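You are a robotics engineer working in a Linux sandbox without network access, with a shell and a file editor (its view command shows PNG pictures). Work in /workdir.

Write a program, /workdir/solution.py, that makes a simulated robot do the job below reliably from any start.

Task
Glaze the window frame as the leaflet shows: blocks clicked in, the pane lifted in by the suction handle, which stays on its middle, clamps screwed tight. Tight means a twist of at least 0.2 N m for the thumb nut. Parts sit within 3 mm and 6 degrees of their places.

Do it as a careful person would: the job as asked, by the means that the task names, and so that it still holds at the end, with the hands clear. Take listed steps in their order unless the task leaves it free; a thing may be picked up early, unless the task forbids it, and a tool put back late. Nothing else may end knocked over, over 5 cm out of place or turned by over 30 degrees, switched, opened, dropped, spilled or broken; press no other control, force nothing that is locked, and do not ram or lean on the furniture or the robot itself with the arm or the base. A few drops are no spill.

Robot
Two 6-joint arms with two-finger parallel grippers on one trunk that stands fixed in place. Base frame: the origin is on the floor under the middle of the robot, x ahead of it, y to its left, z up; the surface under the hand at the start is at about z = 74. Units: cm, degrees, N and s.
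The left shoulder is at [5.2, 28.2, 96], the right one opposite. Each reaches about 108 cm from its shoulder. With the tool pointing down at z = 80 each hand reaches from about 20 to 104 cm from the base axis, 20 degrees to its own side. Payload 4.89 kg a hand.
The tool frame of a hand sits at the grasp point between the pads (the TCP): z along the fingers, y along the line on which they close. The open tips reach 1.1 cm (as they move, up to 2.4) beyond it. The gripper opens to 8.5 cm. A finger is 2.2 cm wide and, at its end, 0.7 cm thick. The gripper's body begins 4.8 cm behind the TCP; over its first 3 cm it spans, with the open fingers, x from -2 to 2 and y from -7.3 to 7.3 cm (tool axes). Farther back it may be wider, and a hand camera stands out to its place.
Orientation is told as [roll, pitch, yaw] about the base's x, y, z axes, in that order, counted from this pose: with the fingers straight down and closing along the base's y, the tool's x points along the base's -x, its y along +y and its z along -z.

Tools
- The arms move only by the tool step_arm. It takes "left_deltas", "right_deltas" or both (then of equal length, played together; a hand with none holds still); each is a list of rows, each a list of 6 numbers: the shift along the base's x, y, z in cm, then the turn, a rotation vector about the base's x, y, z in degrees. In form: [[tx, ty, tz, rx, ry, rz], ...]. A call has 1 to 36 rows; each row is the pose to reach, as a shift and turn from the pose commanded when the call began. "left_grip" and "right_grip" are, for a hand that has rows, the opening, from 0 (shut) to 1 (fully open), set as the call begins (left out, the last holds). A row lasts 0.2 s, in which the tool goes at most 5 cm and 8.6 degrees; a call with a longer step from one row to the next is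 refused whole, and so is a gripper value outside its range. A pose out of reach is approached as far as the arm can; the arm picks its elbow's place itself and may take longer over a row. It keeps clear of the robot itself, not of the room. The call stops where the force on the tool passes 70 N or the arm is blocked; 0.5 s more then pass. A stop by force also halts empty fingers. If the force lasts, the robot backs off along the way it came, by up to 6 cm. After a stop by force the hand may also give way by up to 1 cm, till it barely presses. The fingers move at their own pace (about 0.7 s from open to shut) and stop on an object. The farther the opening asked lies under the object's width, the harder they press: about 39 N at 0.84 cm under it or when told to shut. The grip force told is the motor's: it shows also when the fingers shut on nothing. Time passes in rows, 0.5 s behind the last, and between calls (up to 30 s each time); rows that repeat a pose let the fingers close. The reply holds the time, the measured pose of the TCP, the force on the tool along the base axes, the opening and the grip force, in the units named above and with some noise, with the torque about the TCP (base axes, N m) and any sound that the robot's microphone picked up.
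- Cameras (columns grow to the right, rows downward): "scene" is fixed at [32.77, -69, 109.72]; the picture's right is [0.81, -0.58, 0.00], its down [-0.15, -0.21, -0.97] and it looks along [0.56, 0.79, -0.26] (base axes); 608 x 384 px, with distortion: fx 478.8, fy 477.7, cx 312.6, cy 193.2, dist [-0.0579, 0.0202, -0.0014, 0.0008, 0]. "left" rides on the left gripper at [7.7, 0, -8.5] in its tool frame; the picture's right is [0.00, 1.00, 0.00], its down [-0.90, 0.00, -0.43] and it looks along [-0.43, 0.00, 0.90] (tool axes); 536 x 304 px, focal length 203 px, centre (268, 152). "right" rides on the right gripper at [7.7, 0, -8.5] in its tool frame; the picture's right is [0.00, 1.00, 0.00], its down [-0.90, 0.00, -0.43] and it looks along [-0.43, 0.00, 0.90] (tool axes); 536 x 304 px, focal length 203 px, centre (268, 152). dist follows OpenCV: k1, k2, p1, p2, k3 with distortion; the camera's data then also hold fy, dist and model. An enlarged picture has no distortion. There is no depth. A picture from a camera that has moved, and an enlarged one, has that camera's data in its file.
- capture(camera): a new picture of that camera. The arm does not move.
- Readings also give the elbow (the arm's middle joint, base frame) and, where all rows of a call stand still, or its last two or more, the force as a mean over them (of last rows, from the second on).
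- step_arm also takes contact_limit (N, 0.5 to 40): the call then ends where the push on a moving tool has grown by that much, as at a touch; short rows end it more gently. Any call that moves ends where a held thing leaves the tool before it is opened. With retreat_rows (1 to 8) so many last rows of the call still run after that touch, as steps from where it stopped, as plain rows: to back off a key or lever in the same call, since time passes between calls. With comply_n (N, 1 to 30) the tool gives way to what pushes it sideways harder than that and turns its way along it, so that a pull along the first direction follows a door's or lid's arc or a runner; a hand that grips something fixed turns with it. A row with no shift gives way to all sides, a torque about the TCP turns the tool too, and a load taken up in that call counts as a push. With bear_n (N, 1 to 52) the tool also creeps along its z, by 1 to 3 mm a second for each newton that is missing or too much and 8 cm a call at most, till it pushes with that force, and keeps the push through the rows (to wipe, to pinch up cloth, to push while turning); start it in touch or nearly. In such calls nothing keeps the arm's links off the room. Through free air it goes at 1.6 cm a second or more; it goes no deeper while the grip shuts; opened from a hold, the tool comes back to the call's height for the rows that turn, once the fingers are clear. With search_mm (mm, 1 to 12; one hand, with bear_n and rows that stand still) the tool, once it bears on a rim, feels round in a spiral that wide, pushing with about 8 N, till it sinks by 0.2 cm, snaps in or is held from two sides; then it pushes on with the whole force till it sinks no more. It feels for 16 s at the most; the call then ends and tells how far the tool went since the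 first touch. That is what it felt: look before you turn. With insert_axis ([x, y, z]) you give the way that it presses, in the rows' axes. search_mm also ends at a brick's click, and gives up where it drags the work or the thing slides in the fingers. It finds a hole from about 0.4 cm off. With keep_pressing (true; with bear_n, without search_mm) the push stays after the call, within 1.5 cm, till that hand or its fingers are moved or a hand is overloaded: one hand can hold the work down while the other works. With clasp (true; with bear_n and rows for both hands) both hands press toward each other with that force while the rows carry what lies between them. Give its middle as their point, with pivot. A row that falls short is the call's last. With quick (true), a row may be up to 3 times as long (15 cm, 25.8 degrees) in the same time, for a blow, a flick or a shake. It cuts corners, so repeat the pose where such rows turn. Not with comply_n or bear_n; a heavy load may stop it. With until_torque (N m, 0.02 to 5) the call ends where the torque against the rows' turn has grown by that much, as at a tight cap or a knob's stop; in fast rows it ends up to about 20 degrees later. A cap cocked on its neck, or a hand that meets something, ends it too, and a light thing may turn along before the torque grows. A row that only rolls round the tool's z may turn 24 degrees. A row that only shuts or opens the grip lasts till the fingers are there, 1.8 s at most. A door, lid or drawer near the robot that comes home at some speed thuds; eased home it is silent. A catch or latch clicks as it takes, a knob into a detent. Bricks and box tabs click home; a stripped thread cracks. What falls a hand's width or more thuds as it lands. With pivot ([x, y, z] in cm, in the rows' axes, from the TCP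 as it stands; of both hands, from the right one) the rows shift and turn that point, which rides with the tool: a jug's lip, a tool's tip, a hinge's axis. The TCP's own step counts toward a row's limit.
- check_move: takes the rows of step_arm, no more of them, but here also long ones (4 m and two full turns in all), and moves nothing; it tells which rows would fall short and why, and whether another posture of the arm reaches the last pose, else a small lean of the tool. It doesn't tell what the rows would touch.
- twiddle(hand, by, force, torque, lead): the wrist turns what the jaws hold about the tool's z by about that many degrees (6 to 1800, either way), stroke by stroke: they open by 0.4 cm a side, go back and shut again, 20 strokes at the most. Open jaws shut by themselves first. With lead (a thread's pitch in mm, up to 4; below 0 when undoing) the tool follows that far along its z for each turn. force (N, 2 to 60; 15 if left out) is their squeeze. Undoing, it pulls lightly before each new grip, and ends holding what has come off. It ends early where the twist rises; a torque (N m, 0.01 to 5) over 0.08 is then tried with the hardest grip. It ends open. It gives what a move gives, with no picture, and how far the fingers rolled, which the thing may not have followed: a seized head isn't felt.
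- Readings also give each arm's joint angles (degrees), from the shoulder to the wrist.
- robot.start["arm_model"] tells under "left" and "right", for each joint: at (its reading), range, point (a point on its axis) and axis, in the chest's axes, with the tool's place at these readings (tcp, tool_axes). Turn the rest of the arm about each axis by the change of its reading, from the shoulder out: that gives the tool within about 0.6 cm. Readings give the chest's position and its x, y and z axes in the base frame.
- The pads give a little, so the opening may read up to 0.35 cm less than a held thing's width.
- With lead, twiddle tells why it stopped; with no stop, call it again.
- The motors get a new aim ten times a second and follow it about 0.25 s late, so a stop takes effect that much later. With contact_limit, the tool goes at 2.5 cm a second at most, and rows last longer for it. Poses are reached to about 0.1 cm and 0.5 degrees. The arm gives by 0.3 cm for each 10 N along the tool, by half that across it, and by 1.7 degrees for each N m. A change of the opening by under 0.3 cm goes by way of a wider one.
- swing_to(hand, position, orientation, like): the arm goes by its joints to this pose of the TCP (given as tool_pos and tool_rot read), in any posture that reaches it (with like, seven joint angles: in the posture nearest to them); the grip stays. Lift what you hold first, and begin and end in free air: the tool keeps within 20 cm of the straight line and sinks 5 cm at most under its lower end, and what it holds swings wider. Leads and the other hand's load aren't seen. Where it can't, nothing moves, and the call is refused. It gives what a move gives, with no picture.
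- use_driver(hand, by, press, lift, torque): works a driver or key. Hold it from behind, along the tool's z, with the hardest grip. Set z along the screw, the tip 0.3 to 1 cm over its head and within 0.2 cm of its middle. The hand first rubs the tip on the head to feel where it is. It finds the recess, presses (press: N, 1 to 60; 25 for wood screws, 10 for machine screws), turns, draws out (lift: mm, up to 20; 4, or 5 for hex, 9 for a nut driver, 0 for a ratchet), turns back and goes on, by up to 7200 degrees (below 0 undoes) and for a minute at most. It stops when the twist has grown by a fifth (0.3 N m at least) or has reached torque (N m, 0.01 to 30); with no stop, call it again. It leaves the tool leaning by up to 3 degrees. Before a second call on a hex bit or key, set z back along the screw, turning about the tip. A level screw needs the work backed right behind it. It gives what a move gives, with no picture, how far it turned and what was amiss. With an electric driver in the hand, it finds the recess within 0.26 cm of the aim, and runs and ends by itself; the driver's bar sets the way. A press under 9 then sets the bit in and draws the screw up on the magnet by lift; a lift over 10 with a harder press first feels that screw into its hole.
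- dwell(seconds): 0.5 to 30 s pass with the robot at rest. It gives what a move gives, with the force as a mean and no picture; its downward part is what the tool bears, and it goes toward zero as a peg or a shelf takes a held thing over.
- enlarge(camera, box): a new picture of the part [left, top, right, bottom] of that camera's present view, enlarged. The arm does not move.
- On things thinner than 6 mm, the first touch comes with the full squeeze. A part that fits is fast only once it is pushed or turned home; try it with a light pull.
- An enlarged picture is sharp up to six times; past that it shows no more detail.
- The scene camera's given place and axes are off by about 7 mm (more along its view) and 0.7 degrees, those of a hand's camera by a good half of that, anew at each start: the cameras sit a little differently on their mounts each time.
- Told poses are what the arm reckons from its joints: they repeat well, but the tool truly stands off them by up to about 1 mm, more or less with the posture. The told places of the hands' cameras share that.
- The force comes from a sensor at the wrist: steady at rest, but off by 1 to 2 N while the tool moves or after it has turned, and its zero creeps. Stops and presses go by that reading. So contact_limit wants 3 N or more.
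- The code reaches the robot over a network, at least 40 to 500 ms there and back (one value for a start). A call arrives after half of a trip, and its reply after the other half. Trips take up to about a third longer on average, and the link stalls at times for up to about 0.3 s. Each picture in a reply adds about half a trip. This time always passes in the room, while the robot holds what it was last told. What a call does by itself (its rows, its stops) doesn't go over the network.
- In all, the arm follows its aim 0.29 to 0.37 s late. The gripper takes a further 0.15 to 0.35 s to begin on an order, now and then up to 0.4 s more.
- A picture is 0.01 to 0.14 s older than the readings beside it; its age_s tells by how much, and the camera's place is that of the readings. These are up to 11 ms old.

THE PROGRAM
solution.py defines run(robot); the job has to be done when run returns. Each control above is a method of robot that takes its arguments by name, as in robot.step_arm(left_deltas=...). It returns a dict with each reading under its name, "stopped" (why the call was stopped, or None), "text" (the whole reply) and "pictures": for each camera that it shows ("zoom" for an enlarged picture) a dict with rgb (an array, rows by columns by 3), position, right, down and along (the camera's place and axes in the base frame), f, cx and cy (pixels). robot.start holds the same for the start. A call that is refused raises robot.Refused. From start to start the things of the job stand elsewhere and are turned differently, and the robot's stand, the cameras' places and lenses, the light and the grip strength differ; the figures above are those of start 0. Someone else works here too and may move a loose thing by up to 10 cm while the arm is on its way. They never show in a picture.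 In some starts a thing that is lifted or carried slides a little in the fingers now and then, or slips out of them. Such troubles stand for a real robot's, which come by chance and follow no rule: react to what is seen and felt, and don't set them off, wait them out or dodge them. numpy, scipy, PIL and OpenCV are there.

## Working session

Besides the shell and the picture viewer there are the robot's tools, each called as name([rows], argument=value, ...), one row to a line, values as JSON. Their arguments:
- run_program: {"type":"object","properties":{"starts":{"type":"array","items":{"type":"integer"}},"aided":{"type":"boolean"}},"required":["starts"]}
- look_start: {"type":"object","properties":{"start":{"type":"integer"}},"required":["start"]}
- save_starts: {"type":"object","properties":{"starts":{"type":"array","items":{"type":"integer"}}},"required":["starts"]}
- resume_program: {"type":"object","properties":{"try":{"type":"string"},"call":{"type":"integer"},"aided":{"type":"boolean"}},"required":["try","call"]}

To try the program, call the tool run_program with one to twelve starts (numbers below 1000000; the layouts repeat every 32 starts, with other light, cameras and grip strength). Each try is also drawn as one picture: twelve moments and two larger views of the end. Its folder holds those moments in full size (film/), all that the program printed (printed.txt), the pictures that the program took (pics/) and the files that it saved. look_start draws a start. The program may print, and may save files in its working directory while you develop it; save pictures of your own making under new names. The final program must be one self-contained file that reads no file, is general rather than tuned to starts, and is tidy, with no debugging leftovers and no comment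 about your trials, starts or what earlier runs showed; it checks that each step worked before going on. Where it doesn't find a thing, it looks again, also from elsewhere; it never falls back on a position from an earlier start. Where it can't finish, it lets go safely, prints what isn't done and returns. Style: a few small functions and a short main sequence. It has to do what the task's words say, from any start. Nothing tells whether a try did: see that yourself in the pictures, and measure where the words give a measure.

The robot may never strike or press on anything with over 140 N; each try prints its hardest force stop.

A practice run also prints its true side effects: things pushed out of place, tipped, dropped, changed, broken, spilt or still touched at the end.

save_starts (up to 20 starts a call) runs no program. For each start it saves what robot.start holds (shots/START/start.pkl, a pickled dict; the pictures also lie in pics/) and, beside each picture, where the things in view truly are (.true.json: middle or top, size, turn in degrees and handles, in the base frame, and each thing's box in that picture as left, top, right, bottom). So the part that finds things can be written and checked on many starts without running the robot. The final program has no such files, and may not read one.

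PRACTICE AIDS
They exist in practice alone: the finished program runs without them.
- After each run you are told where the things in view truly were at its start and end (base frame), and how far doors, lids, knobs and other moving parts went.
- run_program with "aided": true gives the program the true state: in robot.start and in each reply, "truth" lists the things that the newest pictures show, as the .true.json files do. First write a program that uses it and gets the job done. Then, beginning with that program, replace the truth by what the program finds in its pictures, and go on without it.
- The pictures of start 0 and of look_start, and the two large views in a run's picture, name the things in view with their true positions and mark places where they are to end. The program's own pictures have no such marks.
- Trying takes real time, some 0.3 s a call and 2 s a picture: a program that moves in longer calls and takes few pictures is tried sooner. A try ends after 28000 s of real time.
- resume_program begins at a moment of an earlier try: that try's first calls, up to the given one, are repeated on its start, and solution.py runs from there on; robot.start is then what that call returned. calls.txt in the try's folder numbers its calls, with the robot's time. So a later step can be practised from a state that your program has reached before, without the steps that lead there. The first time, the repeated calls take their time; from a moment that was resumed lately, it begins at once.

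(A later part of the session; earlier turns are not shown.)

```bash
cd /workdir && ls && wc -l src/* && cat src/a_geometry.py src/b_seeing.py
```

```text
dev
pics
runs
shots
solution.py
src
start0
tmp
  195 src/a_geometry.py
  258 src/b_seeing.py
  138 src/c_moving.py
  179 src/d_bench.py
  100 src/e_planning.py
  239 src/f_handling.py
 1109 total
"""Glaze the window frame: setting blocks, pane with its suction handle, clamps, thumb nuts.

Lengths are in cm, angles in degrees; poses are 4 x 4 matrices. A hand's pose has its origin at
the TCP, z toward the wrist, y along the closing line and x away from the hand's camera.
"""
from contextlib import suppress
from dataclasses import dataclass
from functools import cache
from itertools import pairwise, product

import cv2
import numpy as np
from numpy.linalg import inv, norm
from scipy.ndimage import gaussian_filter1d, maximum_filter1d, minimum_filter1d
from scipy.optimize import least_squares
from scipy.spatial.transform import Rotation


class Stuck(Exception):
    """The job cannot go on."""


class Retry(Exception):
    """A step did not work and is to be begun anew."""


# ---------------------------------------------------------------- geometry

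def pose(at=(0, 0, 0), yaw=0, pitch=0, roll=0):
    T = np.eye(4)
    T[:3, :3] = Rotation.from_euler("xyz", [roll, pitch, yaw], degrees=True).as_matrix()
    T[:3, 3] = at
    return T


def nudge(T, shift, turn=(0, 0, 0)):
    """T shifted, and turned about its own origin, both in the outer axes."""
    out = T.copy()
    out[:3, :3] = cv2.Rodrigues(np.radians(np.asarray(turn, float)))[0] @ T[:3, :3]
    out[:3, 3] += shift
    return out


def raised(T, height):
    return nudge(T, (0, 0, height))


def at(T):
    return T[:3, 3]


def angles(T):
    """Yaw, pitch and roll."""
    return np.degrees(np.arctan2((T[1, 0], -T[2, 0], T[2, 1]), (T[0, 0], norm(T[2, 1:3]), T[2, 2])))


def tilt(T):
    return np.degrees(np.arccos(np.clip(T[2, 2], -1, 1)))


def change(A, B):
    """The shift and the rotation vector that take A to B."""
    turn = Rotation.from_matrix(B[:3, :3] @ A[:3, :3].T).as_rotvec(degrees=True)
    return np.r_[at(B) - at(A), turn]


def placed(T, points):
    return np.asarray(points, float) @ T[:3, :3].T + at(T)


def wrap(angle, period=360):
    return (angle + period / 2) % period - period / 2


def unit(v):
    return v / (norm(v, axis=-1, keepdims=True) + 1e-12)


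def grid(xs, ys, zs):
    return np.array(list(product(xs, ys, zs)), float)


def turned(*profile):
    """The corners of a solid of revolution with these (radius, z) pairs."""
    a = np.radians(np.arange(0, 360, 12))
    return np.vstack([np.c_[r * np.cos(a), r * np.sin(a), np.full(len(a), z)] for r, z in profile])


def bevelled(*levels):
    """The corners of a box with these (half x, half y, bevel, z) sections."""
    return np.vstack([grid((-x, x), (-y, y), [z])
                      for a, b, c, z in levels for x, y in ((a - c, b), (a, b - c))])


def extruded(half, *profile):
    return np.vstack([grid([x], (-half, half), [z]) for x, z in profile])


def filled(corners):
    """Points on the lines between a solid's corners."""
    few = corners[::len(corners) // 40 + 1]
    return np.vstack([corners] + [(s * few[:, None] + (1 - s) * few).reshape(-1, 3) for s in (0.2, 0.4)])


def outline(corners, radius, spots):
    """Points and outward normals round a level polygon that is grown by a radius."""
    corners = np.c_[corners, np.zeros(len(corners))]
    ends = np.roll(corners, -1, 0)
    sides = unit(np.cross(ends - corners, (0, 0, 1)))
    rows = []
    for a, b, n, after in zip(corners, ends, sides, np.roll(sides, -1, 0)):
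        rows += [(a + (b - a) * s, n) for s in spots]
        rows += [(b, unit(n + (after - n) * s)) for s in (0.2, 0.4, 0.6, 0.8) if radius]
    points, normals = np.transpose(rows, (1, 0, 2))
    return points + radius * normals, normals


# ---------------------------------------------------------------- the kit's shapes

# Colour weights that rise from a thing of that colour to its background.
DARK, BLUE, RED = np.array([[1 / 3, 1 / 3, 1 / 3], [0.7, 0.3, -1], [-1, 0.6, 0.4]], np.float32)

NOMINAL_TABLE = 74  # its true height is felt

# The frame's origin lies on its gasket; its bands run round the corners of the pane.
PANE_CORNERS = [(5.5, -5.46), (5.5, 9), (-5.5, 9), (-5.5, -8.4)]
MITRES = np.array([(1, -0.77), (1, 1), (-1, 1), (-1, -1.3)])
FRAME_BANDS = [(6.5, 1.3), (2.1, 0.4), (-1.2, 0.6)]  # radius, brightness
PANE_BANDS = [(2, 0.15), (-0.6, 0.7)]
TABLE, BOARD, POCKET, STAND, RIM, STUD_TOP = -3.8, -3.0, -0.7, 1.1, 1.3, 3.4  # heights
NUT_START, NUT_SEAT, THREAD_PITCH = 3.1, 2.5, 0.1
POCKETS = [pose((x, y, POCKET)) for x, y in ((5.7, 5.6), (5.7, -3), (-5.7, 5.6), (-5.7, -5))]
STUDS = [pose((np.sign(x) * 9.7, y, 0), 180 * (x < 0)) for x, y, _ in map(at, POCKETS)]
PANE_MIDDLE = pose((0, 1, 0), 90)
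LEAFLET_HALF, LEAFLET_TOP = 21, np.array([14.1, 0, 26.5])


def band(radius, z=0.0):
    if radius > 0:
        return outline(PANE_CORNERS, radius, (0, 1))[0] + (0, 0, z)
    return np.c_[PANE_CORNERS + radius * MITRES, np.full(4, z)]


@dataclass(eq=False)
class Kind:
    """A sort of part. Its origin lies in its foot, on the axis that it is fitted along."""
    name: str
    pieces: list  # convex solids; it is found by the first one's colour, and gripped across its y
    shades: list  # colour weights for their outlines
    period: float  # it is the same after this turn about z
    grip: tuple  # where the fingertips hold it for fitting
    entry: float  # how far it sinks into its place
    home: float  # how far over its place it may come to rest
    push: float  # the force that seats it
    lies: tuple = (pose(),)  # the ways it can rest, upright first
    holes: tuple = ()  # outlines and their shades, seen from the side that they lie on

    def __post_init__(self):
        self.corners = np.vstack(self.pieces)
        self.size = np.ptp(self.corners, axis=0)
        self.middle = self.corners.min(0) + self.size / 2
        self.centre = self.pieces[0].mean(0)  # of its coloured piece
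        self.span = 1.5 + 0.6 * self.size.max()  # of a picture that shows it whole


BLOCK = Kind("setting block",
             [bevelled((0.62, 1.02, 0.07, 0), (0.69, 1.09, 0.14, 0.07), (0.69, 1.09, 0.14, 1.45),
                       (0.54, 0.94, 0.05, 1.6))],
             [BLUE], period=180, grip=(0, 0, 0.9), entry=-POCKET, home=0.3, push=12,
             lies=(pose(), pose(pitch=90), pose(roll=90)))
CLAMP = Kind("glass clamp",
             [extruded(1.1, (-1.4, 0), (-1.4, 1.2), (-2.59, 1.2), (-3.78, 0.51), (-3.78, 0)),
              extruded(1.1, (-1.4, 0), (-1.4, 1.2), (1.22, 1.2), (1.22, 0))],
             [RED, None], period=360, grip=(-0.55, 0, 0.45), entry=STUD_TOP - RIM, home=0.28, push=6,
             lies=(pose(), pose(roll=90), pose(roll=-90), pose(roll=180)),
             holes=((turned((0.36, 1.2)), DARK), (turned((0.36, 0)), DARK)))
NUT = Kind("thumb nut",
           [turned((1.31, 0.6), (1.31, 1.5), (1.22, 1.6)), turned((0.8, 0), (0.8, 0.6))],
           [DARK, None], period=1, grip=(0, 0, 0.45), entry=STUD_TOP - NUT_SEAT, home=0.75, push=5,
           lies=(pose(), pose(pitch=90), pose(pitch=180)),
           holes=((turned((0.32, 1.6)), DARK), (turned((0.32, 0)), DARK)))
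HANDLE = Kind("suction handle",
              [bevelled((1.7, 0.9, 0.25, 1), (1.7, 0.9, 0.25, 4.9), (1.45, 0.65, 0.15, 5.2)),
               turned((1.8, 0.7), (1.8, 1), (1.5, 1.3)), turned((2.5, 0), (2.5, 0.2), (1.8, 0.7))],
              [RED, RED, DARK], period=180, grip=(0, 0, 2.1), entry=0, home=0.5, push=8)
SLAB = placed(inv(PANE_MIDDLE), np.vstack([band(2), band(2, -0.4)]))
WINDOW = placed(inv(PANE_MIDDLE), band(-0.6))
GLASS = Kind("bare pane", [SLAB], [DARK], period=360, grip=(), entry=0, home=0, push=0,
             holes=((WINDOW, -DARK),))
PANE = Kind("pane", HANDLE.pieces + [WINDOW, SLAB], HANDLE.shades + [-DARK, None],
            period=360, grip=HANDLE.grip, entry=0.4, home=0.2, push=6)


# ---------------------------------------------------------------- seeing

class View:
    """A hand camera's picture; mount corrects the camera's told pose."""

    def __init__(self, picture, mount):
        self.rgb = picture["rgb"].astype(np.float32)
        self.f, self.centre = picture["f"], np.array([picture["cx"], picture["cy"]]) - 0.5
        axes = np.c_[picture["right"], picture["down"], picture["along"]]
        self.told = pose(picture["position"])
        self.told[:3, :3] = Rotation.from_matrix(axes).as_matrix()
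        self.camera = self.told @ mount
        self.clear = np.ones(self.rgb.shape[:2], np.uint8)  # 0 where the fingers are in the way

    def project(self, points):
        p = (points - at(self.camera)) @ self.camera[:3, :3]
        return p[..., :2] / np.maximum(p[..., 2:], 0.1) * self.f + self.centre

    def scale(self, points):
        """Pixels to the cm at these points."""
        return self.f / np.maximum((points - at(self.camera)) @ self.camera[:3, 2], 1)

    def onto(self, pixel, z):
        """The point at that height which a pixel shows."""
        ray = self.camera[:3, :3] @ np.r_[(pixel - self.centre) / self.f, 1]
        return at(self.camera) + ray * (z - self.camera[2, 3]) / min(ray[2], -0.01)

    def shows(self, pixels, margin=3):
        inside = np.clip(pixels, margin, np.subtract(self.clear.shape[::-1], margin + 1))
        return np.all(inside == pixels, -1) & (self.clear[tuple(np.int32(inside).T[::-1])].T > 0)

    def colours(self, pixels):
        return cv2.remap(self.rgb, pixels.astype(np.float32), None, cv2.INTER_LINEAR,
                         borderMode=cv2.BORDER_REPLICATE)


def wall_edges(view, T, contour, inward_z, outward_z, sign):
    """The dark-to-light edge of an upright wall, whose height hangs on the side it is seen from."""
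    points, normals = contour
    eye = placed(inv(T), at(view.camera))
    points = np.c_[points[:, :2], np.where(((points - eye) * normals).sum(1) > 0, inward_z, outward_z)]
    along = np.cross((0, 0, 0.01), normals)
    tangents = view.project(placed(T, points + along)) - view.project(placed(T, points))
    return points, sign * unit(tangents)[:, ::-1] * (-1, 1), np.tile(DARK, (len(points), 1))


def frame_edges(view, T):
    walls = [wall_edges(view, T, outline(PANE_CORNERS, 2.12, np.linspace(0.03, 0.97, 14)), 0, 0.88, 1)]
    for pocket in POCKETS:
        corners = at(pocket)[:2] + np.array([(1, -1), (1, 1), (-1, 1), (-1, -1)]) * (0.737, 1.137)
        walls.append(wall_edges(view, T, outline(corners, 0, np.linspace(0.25, 0.75, 4)), POCKET, 0, -1))
    return map(np.vstack, zip(*walls))


def hull(pixels):
    return cv2.convexHull(pixels.astype(np.float32), returnPoints=False)[:, 0]


def layers(view, kind, T):
    """A part's pieces and visible holes, the farthest first: outline in space and picture, shade."""
    eye = placed(inv(T), at(view.camera))
    pieces = sorted(zip(kind.pieces, kind.shades), key=lambda pair: -norm(pair[0].mean(0) - eye))
    holes = [(rim, shade) for rim, shade in kind.holes if (eye - rim[0])[2] * (rim[0] - kind.middle)[2] > 0]
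    for corners, shade in pieces + holes:
        pixels = view.project(placed(T, corners)).astype(np.float32)
        yield corners[hull(pixels)], pixels[hull(pixels)], shade


def part_edges(kind):
    """The edge model of a part: the outlines of its coloured pieces, where no other covers them."""
    def edges(view, T):
        shapes, rows = list(layers(view, kind, T)), []
        for i, (corners, pixels, shade) in enumerate(shapes):
            if shade is None:
                continue
            covers = [p for j, (_, p, s) in enumerate(shapes) if j > i or (j < i and s is shade is RED)]
            sides, spans = np.roll(pixels, -1, 0) - pixels, np.roll(corners, -1, 0) - corners
            way = np.r_[0, np.cumsum(norm(sides, axis=1))] / view.scale(at(T))
            for s in np.interp(np.arange(0.02, way[-1] - 0.02, 0.13), way, range(len(way))):
                k, share = int(s), s % 1
                pixel = (pixels[k] + sides[k] * share).tolist()
                if all(cv2.pointPolygonTest(cover, pixel, True) < -2 for cover in covers):
                    rows.append((corners[k] + spans[k] * share, unit(sides[k])[::-1] * (1, -1), shade))
        return map(np.array, zip(*rows))
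    return edges


def match_edges(view, T, model, reach):
    """Seek the model's edges in the picture, up to reach (cm) across them."""
    points, normals, shades = model(view, T)
    pixels = view.project(placed(T, points))
    limit = np.clip(reach * view.scale(placed(T, points)), 2, 60)
    steps = np.arange(-limit.max() - 3, limit.max() + 3, 0.5)
    lines = pixels[:, None] + steps[:, None] * normals[:, None]
    aside = (normals[:, ::-1] * (1, -1))[:, None]
    rgb = np.mean([view.colours(lines + k * aside) for k in (-1.2, 0, 1.2)], 0)
    level = (rgb * shades[:, None]).sum(2)
    slope = gaussian_filter1d(level, 1.5, order=1)
    contrast = (np.roll(level, -4, 1) - np.roll(level, 4, 1)) / (minimum_filter1d(rgb.mean(2), 9) + 15)
    peaks = (slope >= np.roll(slope, 1, 1)) & (slope > np.roll(slope, -1, 1))
    score = np.where(peaks & (abs(steps) <= limit[:, None]), contrast, 0)
    found = np.flatnonzero((score.max(1) > 0.3) & view.shows(pixels))
    best = score.argmax(1)[found]
    a, b, c = (slope[found, best + k] for k in (-1, 0, 1))
    offset = steps[best] + 0.25 * (a - c) / (a - 2 * b + c)
    targets = pixels[found] + offset[:, None] * normals[found]
    return points[found], normals[found], targets, max(view.shows(pixels).sum(), len(points) / 3)


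def misfit(view, T, matches):
    points, normals, targets, _ = matches
    return ((view.project(placed(T, points)) - targets) * normals).sum(1)


def agreement(view, T, model):
    """The share of the model's edges that the picture bears out."""
    matches = match_edges(view, T, model, 0.15)
    return np.sum(abs(misfit(view, T, matches)) < max(1.0, 0.06 * view.scale(at(T)))) / matches[3]


def fit(view, kind, guess, leeway, axes=np.eye(3), reaches=(0.5, 0.25, 0.12)):
    """Refine a part's pose by its edges; leeway is its likely error along and about the axes."""
    def moved(x):
        return nudge(guess, *(x * leeway).reshape(2, 3) @ axes.T)

    def errors(x, matches, soft):
        e = misfit(view, moved(x), matches) / soft
        return np.r_[np.sign(e) * np.sqrt(np.log1p(e * e)), x]

    x, model = np.zeros(6), part_edges(kind)
    for reach in reaches:
        soft = max(0.7, reach * view.scale(at(guess)) / 4)
        x = least_squares(errors, x, args=(match_edges(view, moved(x), model, reach), soft), max_nfev=12).x
    return moved(x), agreement(view, moved(x), model)


def calibrate(views, frame):
    """The frame's pose (its height is known) and the camera's mounting error, from several views."""
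    def adopt(x):
        mount = nudge(np.eye(4), x[:3], x[3:6])
        for view in views:
            view.camera = view.told @ mount
        return nudge(frame, (x[6], x[7], 0), (0, 0, x[8])), mount

    x = np.zeros(9)
    for reach in (1.2, 0.8, 0.4, 0.2, 0.1):
        matches = [match_edges(view, adopt(x)[0], frame_edges, reach) for view in views]

        def errors(x):
            T = adopt(x)[0]
            return np.concatenate([misfit(view, T, m) for view, m in zip(views, matches)] + [0.3 * x])
        x = least_squares(errors, x, loss="cauchy", f_scale=4 * reach, max_nfev=15).x
    return adopt(x)


def find_ring(view, z, bands, taken=(0, 0)):
    """The rough pose of the frame or the pane by its bands, and how well it matches (up to 1)."""
    cell, half = 0.4, 35
    xs, ys = np.arange(40, 125, cell), np.arange(-60, 80, cell)
    points = np.dstack(np.meshgrid(xs, ys, z, indexing="ij"))
    top = view.colours(view.project(points)).mean(2)
    top[~view.shows(view.project(points))] = np.median(top)
    free = np.uint8(norm(points[half:-half, half:-half, :2] - taken[:2], axis=2) > 18)
    found = []
    for yaw in range(-180, 180, 4):
        shape = np.ones((2 * half + 1,) * 2, np.float32)
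        for radius, brightness in bands:
            ring = placed(pose(yaw=yaw), band(radius))[:, 1::-1] / cell + half
            cv2.fillPoly(shape, [np.int32(ring * 16)], brightness, shift=4)
        _, score, _, (j, i) = cv2.minMaxLoc(cv2.matchTemplate(top, shape, cv2.TM_CCOEFF_NORMED), free)
        found.append((pose((xs[i + half], ys[j + half], z), yaw), score))
    return max(found, key=lambda ring: ring[1])


def find_leaflet(view, table):
    """The middle of the leaflet's foot, by its paper being warmer in colour than what is round it."""
    red, green = cv2.blur(view.rgb, (3, 3)).transpose(2, 0, 1)[:2]
    warmth = (red - green) / (green + 40)
    across, up = np.array([0, LEAFLET_HALF, 0]), unit(LEAFLET_TOP)
    rim = [(across * s, up) for s in np.linspace(-0.95, 0.95, 14)]
    rim += [(across * side + LEAFLET_TOP * s, -unit(across) * side)
            for side in (-1, 1) for s in np.linspace(0.05, 0.8, 10)]
    points, inward = np.transpose(rim, (1, 0, 2))
    spots = grid(np.arange(12, 45, 0.7), np.arange(-30, 30, 0.7), [0]) + table
    best = []
    for yaw in np.arange(-30, 31, 2.5):
        inner, outer = (view.project(spots[:, None] + placed(pose(yaw=yaw), points + d * inward))
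                        for d in (0.6, -0.9))
        step = np.subtract(*(cv2.remap(warmth, p.astype(np.float32), None, cv2.INTER_LINEAR,
                                       borderMode=cv2.BORDER_REPLICATE) for p in (inner, outer)))
        score = np.clip(step, -0.04, 0.04).mean(1)
        best.append((score.max(), yaw, score.argmax()))
    _, yaw, i = max(best)
    return pose(spots[i], yaw)


def colour_mask(view, kind):
    r, g, b = cv2.blur(view.rgb, (2, 2)).transpose(2, 0, 1)
    if kind is BLOCK:
        return (b > 1.7 * r + 8) & (b > 1.25 * g)
    if kind is NUT:
        top = np.maximum(np.maximum(r, g), b)
        grey = top < 1.5 * np.minimum(np.minimum(r, g), b) + 8
        return grey & (top < 0.6 * np.percentile(top, 75))
    return (r > 1.55 * g + 8) & (r > 1.55 * b + 8)


def blobs(view, kind, floor):
    """The pixels at which things of this kind's colour and about its size are seen."""
    piece = kind.pieces[0]
    _, _, stats, centres = cv2.connectedComponentsWithStats(colour_mask(view, kind) * view.clear)
    for (left, top, wide, high, area), centre in zip(stats[1:], centres[1:]):
        if area < 12 or min(left, top, *np.subtract(view.clear.shape, (top + high, left + wide))) == 0:
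            continue
        pixels = view.project(piece - kind.centre + view.onto(centre, floor + kind.centre[2]))
        expected = cv2.contourArea(pixels[hull(pixels)].astype(np.float32))
        if 0.3 < area / expected < 2.6 and area > 0.35 * wide * high:
            yield centre


def likeness(view, kind, T, box):
    """How much of the colour within a box of the picture the part's pieces explain at this pose."""
    (left, top), (right, bottom) = box
    rgb = view.rgb[top:bottom:2, left:right:2]
    labels = np.zeros(rgb.shape[:2], np.uint8)
    for label, (_, pixels, _) in enumerate(layers(view, kind, T), 1):
        cv2.fillConvexPoly(labels, np.int32((pixels - (left, top)) * 8), label, shift=4)
    labels, rgb = labels.ravel(), rgb.reshape(-1, 3)
    values = rgb - 0.7 * rgb.mean(1, keepdims=True)
    values -= values.mean(0)
    sums = np.array([np.bincount(labels, v) for v in values.T])
    return (sums ** 2 / (np.bincount(labels) + 1e-6)).sum() / (values ** 2).sum()


def resting(kind, point, floor, attitude):
    """The part in this attitude on the floor, with its coloured piece over or under the point."""
    x, y, _ = point - placed(attitude, kind.centre)
    return nudge(attitude, (x, y, floor - placed(attitude, kind.corners)[:, 2].min()))


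def identify(view, kind, spots):
    """The pose of the part that shows at one of these (point, floor, doubt), or None if it is no such part."""
    point = spots[0][0]
    reach = 1.25 * norm(kind.corners - kind.centre, axis=1).max() * view.scale(point)
    box = np.clip(view.project(point) + [[-reach], [reach]], 0, view.rgb.shape[1::-1]).astype(int)
    found = []
    for (point, floor, doubt), lie in product(spots, kind.lies):
        guesses = [resting(kind, point, floor, pose(yaw=yaw) @ lie) for yaw in range(0, 360, 10)]
        guess = max(guesses, key=lambda T: likeness(view, kind, T, box))
        for height, slope, askew in ((0, 0, 0), (0.3, 5, 0.2)):
            T, share = fit(view, kind, guess, (0.5, 0.5, height, slope, slope, 15))
            found.append((share + likeness(view, kind, T, box) - doubt - askew - 0.1 * (tilt(lie) > 1), share, T))
    _, share, T = max(found, key=lambda entry: entry[0])
    trace("identify", kind.name, at(T), angles(T), share)  # DEV
    if share > 0.55: trace_truth("ident", kind, T)  # DEV
    return T if share > 0.55 else None


# ---------------------------------------------------------------- moving
```

```bash
cd /workdir && cat src/c_moving.py src/d_bench.py
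```

```text
MAX_STRETCH = 81.0  # from the shoulder to the wrist, the elbow a little bent
BALL = turned(*[(np.cos(a), np.sin(a)) for a in np.radians(np.arange(-80, 81, 20))])


def tip_reach(opening):
    """How far the fingertips stand beyond the TCP."""
    return np.sqrt(32.66 - (opening / 2 - 0.6) ** 2) - 3.295


def finger_sections(opening, side):
    """Cross-sections of a finger, from its tip up."""
    inner, back = opening / 2, np.arange(0, 9.1, 0.75)
    outer = np.interp(back, (0, 1.2, 3, 5.1, 9), (inner + 0.75, inner + 0.9, inner + 1.6, inner + 3.4, 7))
    half = np.interp(back, (0, 3, 5, 9), (1.1, 1.2, 1.6, 2.5))
    return [grid(np.linspace(-x, x, 5), (side * inner, side * y), [z - tip_reach(opening)])
            for x, y, z in zip(half, outer, back)]


@cache
def gripper_points(opening):
    """Points all over the gripper and its camera."""
    balls = ((-8.2, 9.6, 2.5), (4.2, 9.6, 2.3), (0, 11, 4.5), (0, 18, 5.5), (0, 24, 6.5))
    return np.vstack(finger_sections(opening, 1) + finger_sections(opening, -1)
                     + [BALL * radius + (x, 0, z) for x, z, radius in balls])


class Hand:
    def __init__(self, robot, side):
        self.robot, self.side = robot, side
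        self.sign = 1 if side == "left" else -1
        self.shoulder = np.add(robot.start["chest position"], robot.start["arm_model"][side]["point"][0])
        self.parking = pose(self.shoulder + (46, 8 * self.sign, 6))
        self.mount = np.eye(4)  # the camera's true pose in its told one
        self.bias = np.zeros(3)  # what makes this arm's readings agree with the other's
        self.part = self.held = None  # what it holds, and that part's pose in the hand
        self.sounds = ""
        self.note(robot.start)
        self.first_pose = self.aim = self.pose  # the aim is the pose last commanded

    def note(self, reply):
        self.pose = pose(reply[self.side + "_tool_pos"] + self.bias, *reply[self.side + "_tool_rot"][::-1])
        self.width, self.twist = reply[self.side + "_width"], reply[self.side + "_ft_torque"][2]
        if self.width < 0.5 or "left the tool" in str(reply.get("stopped")):
            self.part = None
        self.sounds += str(reply.get("heard", ""))
        trace_reply(self, reply)  # DEV
        return reply.get("stopped")

    def step(self, poses, opening=None, **options):
        """Play these poses as rows; gives the reason for a stop, if any."""
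        options[self.side + "_deltas"] = [change(self.aim, T).tolist() for T in poses]
        if opening is not None:
            options[self.side + "_grip"] = min(float(opening) / 8.5, 1.0)
        stopped = self.note(self.robot.step_arm(**options))
        trace("  res", change(poses[-1], self.pose)) if not stopped else None  # DEV
        self.aim = self.pose if stopped or "bear_n" in options else poses[-1]
        return stopped

    def stay(self, rows=1, opening=None, **options):
        return self.step([self.aim] * rows, opening, **options)

    def arm(self, T):
        """At this pose: the arm's stretch, its bearing, the last joint's angle and the wrist's joints."""
        wrist = placed(T, (0, 0, 24.2))
        x, y, _ = wrist - self.shoulder
        bearing = np.arctan2(y, x) + self.sign * np.arcsin(13.4 / max(np.hypot(x, y), 14))
        aside = np.array([-np.sin(bearing), np.cos(bearing), 0])
        across = unit(aside @ T[:3, :2])
        second = wrist - 10 * (across[1] * T[:3, 0] - across[0] * T[:3, 1])
        first = second + 13.4 * self.sign * aside
        roll = np.degrees(np.arctan2(*across))
        return norm(first - self.shoulder), np.degrees(bearing), roll, [second, first]

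    def reaches(self, T):
        stretch, _, roll, _ = self.arm(T)
        return stretch < MAX_STRETCH and abs(roll) < 166

    def within_reach(self, T):
        for _ in range(3):
            back = unit((self.shoulder - at(T)) * (1, 1, 0))
            T = nudge(T, back * max(self.arm(T)[0] - MAX_STRETCH - 0.4, 0))
        return T

    def points(self, T, opening):
        """Points all over the hand and the wrist at this pose."""
        joints = [BALL * 6.5 + joint for joint in self.arm(T)[3]]
        return np.vstack([placed(T, gripper_points(round(opening, 1)))] + joints)

    def unwound(self, T):
        """Place and angles, the yaw counted so that no turn passes the wrist's stop."""
        yaw, pitch, roll = angles(T)
        _, bearing, last_joint, _ = self.arm(T)
        return np.r_[at(T), bearing + last_joint + wrap(yaw - bearing - last_joint), pitch, roll]

    def path(self, start, end, pace, turn=8):
        a, b = self.unwound(start), self.unwound(end)
        count = int(max(norm((b - a)[:3]) / pace, norm((b - a)[3:]) / turn)) + 1
        return [self.within_reach(pose(p[:3], *p[3:])) for p in np.linspace(a, b, count + 1)[1:]]

    def move(self, *stops, pace=4.0, **options):
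        """Go through these poses at a pace in cm a row."""
        turn = 17 if options.get("quick") else 8
        path = [T for leg in pairwise((self.aim, *stops)) for T in self.path(*leg, pace, turn)]
        for i in range(1, len(path), 36):
            stopped = self.step(path[i:i + 36], **options)
            if stopped:
                return stopped
        return None

    def release(self):
        """Let go, and rise clear of what was held."""
        self.part = None
        self.stay(opening=self.width + 1.1)
        self.move(raised(self.pose, 3.5), pace=2)

    def view(self, picture):
        view = View(dict(picture, position=picture["position"] + self.bias), self.mount)
        for side in (-1, 1):
            for pair in pairwise(finger_sections(self.width - 0.3, side)):
                pixels = view.project(placed(self.pose, np.vstack(pair)))
                cv2.fillConvexPoly(view.clear, np.int32(pixels[hull(pixels)]), 0)
        return view

    def look(self, point=None, span=0):
        """A picture; given a point, enlarged to span so many cm round it."""
        view = View(self.robot.start["pictures"][self.side], self.mount)
        view.camera = self.pose @ inv(self.first_pose) @ view.camera
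        whole = np.array(view.rgb.shape[1::-1])
        share = 1 if point is None else max(span * view.scale(point) / whole[1], 1 / 12)
        if share > 0.45:
            return self.view(self.robot.capture(camera=self.side)["pictures"][self.side])
        middle = np.clip(view.project(point), share * whole, (1 - share) * whole)
        box = np.r_[middle - share * whole, middle + share * whole].round().astype(int).tolist()
        return self.view(self.robot.enlarge(camera=self.side, box=box)["pictures"]["zoom"])


# ---------------------------------------------------------------- the bench

@dataclass(eq=False)
class Part:
    kind: Kind
    pose: np.ndarray
    fitted: bool = False

    @property
    def middle(self):
        return placed(self.pose, self.kind.middle)


class Relief:
    """A height map of the bench."""
    CELL, CORNER = 0.2, np.array([10, -100])

    def __init__(self, floor):
        self.heights = np.full((700, 1000), floor, np.float32)

    def add(self, corners):
        cells = (corners[:, :2] - self.CORNER)[:, ::-1] / self.CELL
        cv2.fillConvexPoly(self.heights, np.int32(cells[hull(cells)] * 16), corners[:, 2].max(), shift=4)

    def under(self, points):
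        cells = np.rint((points[..., :2] - self.CORNER) / self.CELL).astype(int)
        return self.heights[tuple(np.clip(cells, 0, np.subtract(self.heights.shape, 1)).T)]

    def gap(self, points):
        return np.min(points[:, 2] - self.under(points))


class Bench:
    """The hands, and what is known of the things on the table."""

    def __init__(self, robot):
        self.hands = self.left, self.right = Hand(robot, "left"), Hand(robot, "right")
        self.frame = self.stand = self.leaflet = None
        self.parts, self.faults = [], []
        self.stale = False  # whether something went wrong since the last survey
        self.counts = {BLOCK: 4, HANDLE: 1, PANE: 0, CLAMP: 4, NUT: 4}

    def loose(self, kind):
        return [part for part in self.parts if part.kind is kind and not part.fitted]

    def relief(self, margin, without=()):
        relief = Relief(self.frame[2, 3] + TABLE)
        for share in np.linspace(0, 1, 20):
            strip = grid((LEAFLET_TOP[0] * share - 1, 22), (-LEAFLET_HALF - 1, LEAFLET_HALF + 1),
                         [LEAFLET_TOP[2] * share + 1])
            relief.add(placed(self.leaflet, strip))
        relief.add(placed(self.stand, band(0, -0.4)))
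        solids = [grid((-12.8, 12.8), (-16.5, 16.5), [BOARD]), band(6.5, RIM), band(2.1), band(-1.2, BOARD)]
        for solid in solids + [placed(stud, turned((0.4, STUD_TOP))) for stud in STUDS]:
            relief.add(placed(self.frame, solid))
        fixed = relief.heights.copy()
        pieces = [placed(p.pose, piece) for p in self.parts if p not in without for piece in p.kind.pieces]
        for piece in sorted(pieces, key=lambda corners: corners[:, 2].max()):
            relief.add(piece)
        size = 2 * round(margin / relief.CELL) + 1
        disc = cv2.getStructuringElement(cv2.MORPH_ELLIPSE, (size, size))
        relief.heights = cv2.dilate(np.maximum(relief.heights, fixed), disc)
        return relief

    def travel(self, hand, goal, opening=None):
        """Park the other hand; then go over to the goal, no higher than what is in the way needs."""
        for other in self.hands:
            if other is not hand and goal is not hand.parking:
                self.park(other)
        relief, width = self.relief(1.5, [hand.part]), max(hand.width, opening or 0)
        load = placed(hand.held, filled(hand.part.kind.corners)) if hand.part else np.zeros((1, 3))
        way = [hand.pose] + hand.path(hand.pose, goal, pace=2.5)
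        gaps = [relief.gap(np.vstack([hand.points(T, width), placed(T, load)])) for T in way]
        z = maximum_filter1d([T[2, 3] + max(0.9 - gap, 0) for T, gap in zip(way, gaps)], 3 if hand.part else 7)
        z = np.minimum(np.maximum.accumulate(z), np.maximum.accumulate(z[::-1])[::-1])
        way = [raised(T, height - T[2, 3]) for T, height in zip(way, z)]
        stopped = hand.move(way[0], *way[::1 if hand.part else 2], way[-1], way[-1], goal,
                            pace=3 if hand.part else 6, opening=opening, quick=not hand.part)
        hand.aim = hand.pose  # so that the next move makes up for what this one missed
        if stopped:
            raise Retry(stopped)

    def park(self, hand):
        if norm(at(hand.pose) - at(hand.parking)) > 3:
            self.travel(hand, hand.parking)


def overview(bench):
    """Find the frame, the pane and the leaflet roughly, from high up."""
    bench.right.move(bench.right.parking, quick=True)
    for x, y, pitch in ((68, 18, -20), (62, 0, -15), (62, 35, -15), (75, 15, -25)):
        bench.left.move(pose((x, y, NOMINAL_TABLE + 32), 0, pitch), opening=0, quick=True)
        view = bench.left.look()
        frame, frame_score = find_ring(view, NOMINAL_TABLE - TABLE + RIM / 2, FRAME_BANDS)
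        stand, pane_score = find_ring(view, NOMINAL_TABLE - TABLE + STAND, PANE_BANDS, at(frame))
        trace("overview", at(frame), frame_score, at(stand), pane_score)  # DEV
        if min(frame_score, pane_score) > 0.6:
            bench.frame, bench.stand = raised(frame, -RIM / 2), stand
            bench.leaflet = find_leaflet(view, at(raised(bench.frame, TABLE)))
            bench.parts.append(Part(GLASS, stand @ PANE_MIDDLE))
            return
    raise Stuck("the frame and the pane were not found")


def gauge(bench, hand):
    """Feel the frame's height, then measure the frame and the camera's mount from several sides."""
    rim = pose(placed(bench.frame, (-9.8, 0.3, RIM + tip_reach(0))))
    bench.travel(hand, raised(rim, 2), opening=0)
    if not hand.move(raised(rim, -2), pace=0.2, contact_limit=4):
        raise Retry("the frame was not felt")
    frame, views = raised(bench.frame, hand.pose[2, 3] - rim[2, 3]), []
    for yaw, pitch, spot in ((-90, 0, (0, 0, 11)), (0, 0, (-4, -6, 10)), (0, 0, (2, 6, 16)),
                             (0, -25, (-8, 0, 11)), (90, 0, (0, 0, 11))):
        bench.travel(hand, pose(at(frame), yaw - 20 * hand.sign) @ pose(spot, 0, pitch), opening=8.5)
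        views.append(hand.look())
    frame, hand.mount = calibrate(views, frame)
    share = np.mean([agreement(view, frame, frame_edges) for view in views])
    trace("gauge", hand.side, at(frame), angles(frame), change(np.eye(4), hand.mount), share)  # DEV
    if share < 0.55:
        raise Retry("the frame was not seen clearly")
    if hand is bench.left:
        bench.frame = frame
    else:
        hand.bias = at(bench.frame) - at(frame)
        bench.frame = nudge(bench.frame, 0, change(bench.frame, frame)[3:] / 2)
    return True


def sightings(bench, view, kind, known):
    """For each thing that may be a part of this kind, but none of those known: where it may lie."""
    relief = bench.relief(0, [part for part in bench.parts if part.kind not in (GLASS, PANE)])
    paper = view.project(placed(bench.leaflet, extruded(LEAFLET_HALF, (0, 0), LEAFLET_TOP[::2])))
    paper = paper[hull(paper)].astype(np.float32)
    known = [placed(part.pose, kind.centre) for part in known if part.kind is kind]
    for pixel in blobs(view, kind, bench.frame[2, 3] + TABLE):
        if (cv2.pointPolygonTest(paper, pixel.tolist(), True) > 0
                or any(norm(view.project(p) - pixel) < view.scale(p) for p in known)):
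            continue
        spots = []
        for floor in bench.frame[2, 3] + np.array([RIM, 0, BOARD, TABLE]):
            point = view.onto(pixel, floor + kind.centre[2])
            support = np.mean(abs(relief.under(point + turned((0.3, 0), (1.3, 0))) - floor) < 0.29)
            if np.all(abs(point - at(bench.frame))[:2] < (36, 64)) and (support or kind is PANE):
                spots.append((point, floor, 0.1 * (1 - support)))
        if spots:
            yield spots


def inspect(bench, hand, kind, point, known):
    """The pose of the part of this kind near the point, from an enlarged picture; or None."""
    view = hand.look(point, kind.span)
    seen = sightings(bench, view, kind, known)
    spots = min(seen, key=lambda spots: norm(view.project(spots[0][0]) - view.project(point)), default=None)
    return spots and identify(view, kind, spots)


def survey(bench, wanted):
    """Find the loose parts anew, from one lookout after another till none is missing."""
    bench.parts = [part for part in bench.parts if part.fitted or part.kind is GLASS]
    lookouts = [(bench.right, -12, -25, 0), (bench.right, -12, -25, -32), (bench.left, -12, 20, 0),
                (bench.left, -2, 0, -10), (bench.left, -2, 28, -25), (bench.right, 2, -12, -30),
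                (bench.right, -2, -36, -20), (bench.right, -16, -40, 0), (bench.right, -16, -5, 0)]
    for hand, x, y, pitch in lookouts:
        missing = [kind for kind, count in bench.counts.items()
                   if sum(part.kind is kind for part in bench.parts) < count]
        if not missing:
            break
        bench.travel(hand, pose(at(bench.frame) + (x, y, 26), 0, pitch), opening=0)
        view = hand.look()
        for kind in missing:
            for spots in sightings(bench, view, kind, bench.parts):
                T = inspect(bench, hand, kind, spots[0][0], bench.parts)
                if T is not None:
                    bench.parts.append(Part(kind, T))
    if not bench.loose(wanted):
        raise Stuck(f"no {wanted.name} was found")
    bench.stale = False


# ---------------------------------------------------------------- planning
```

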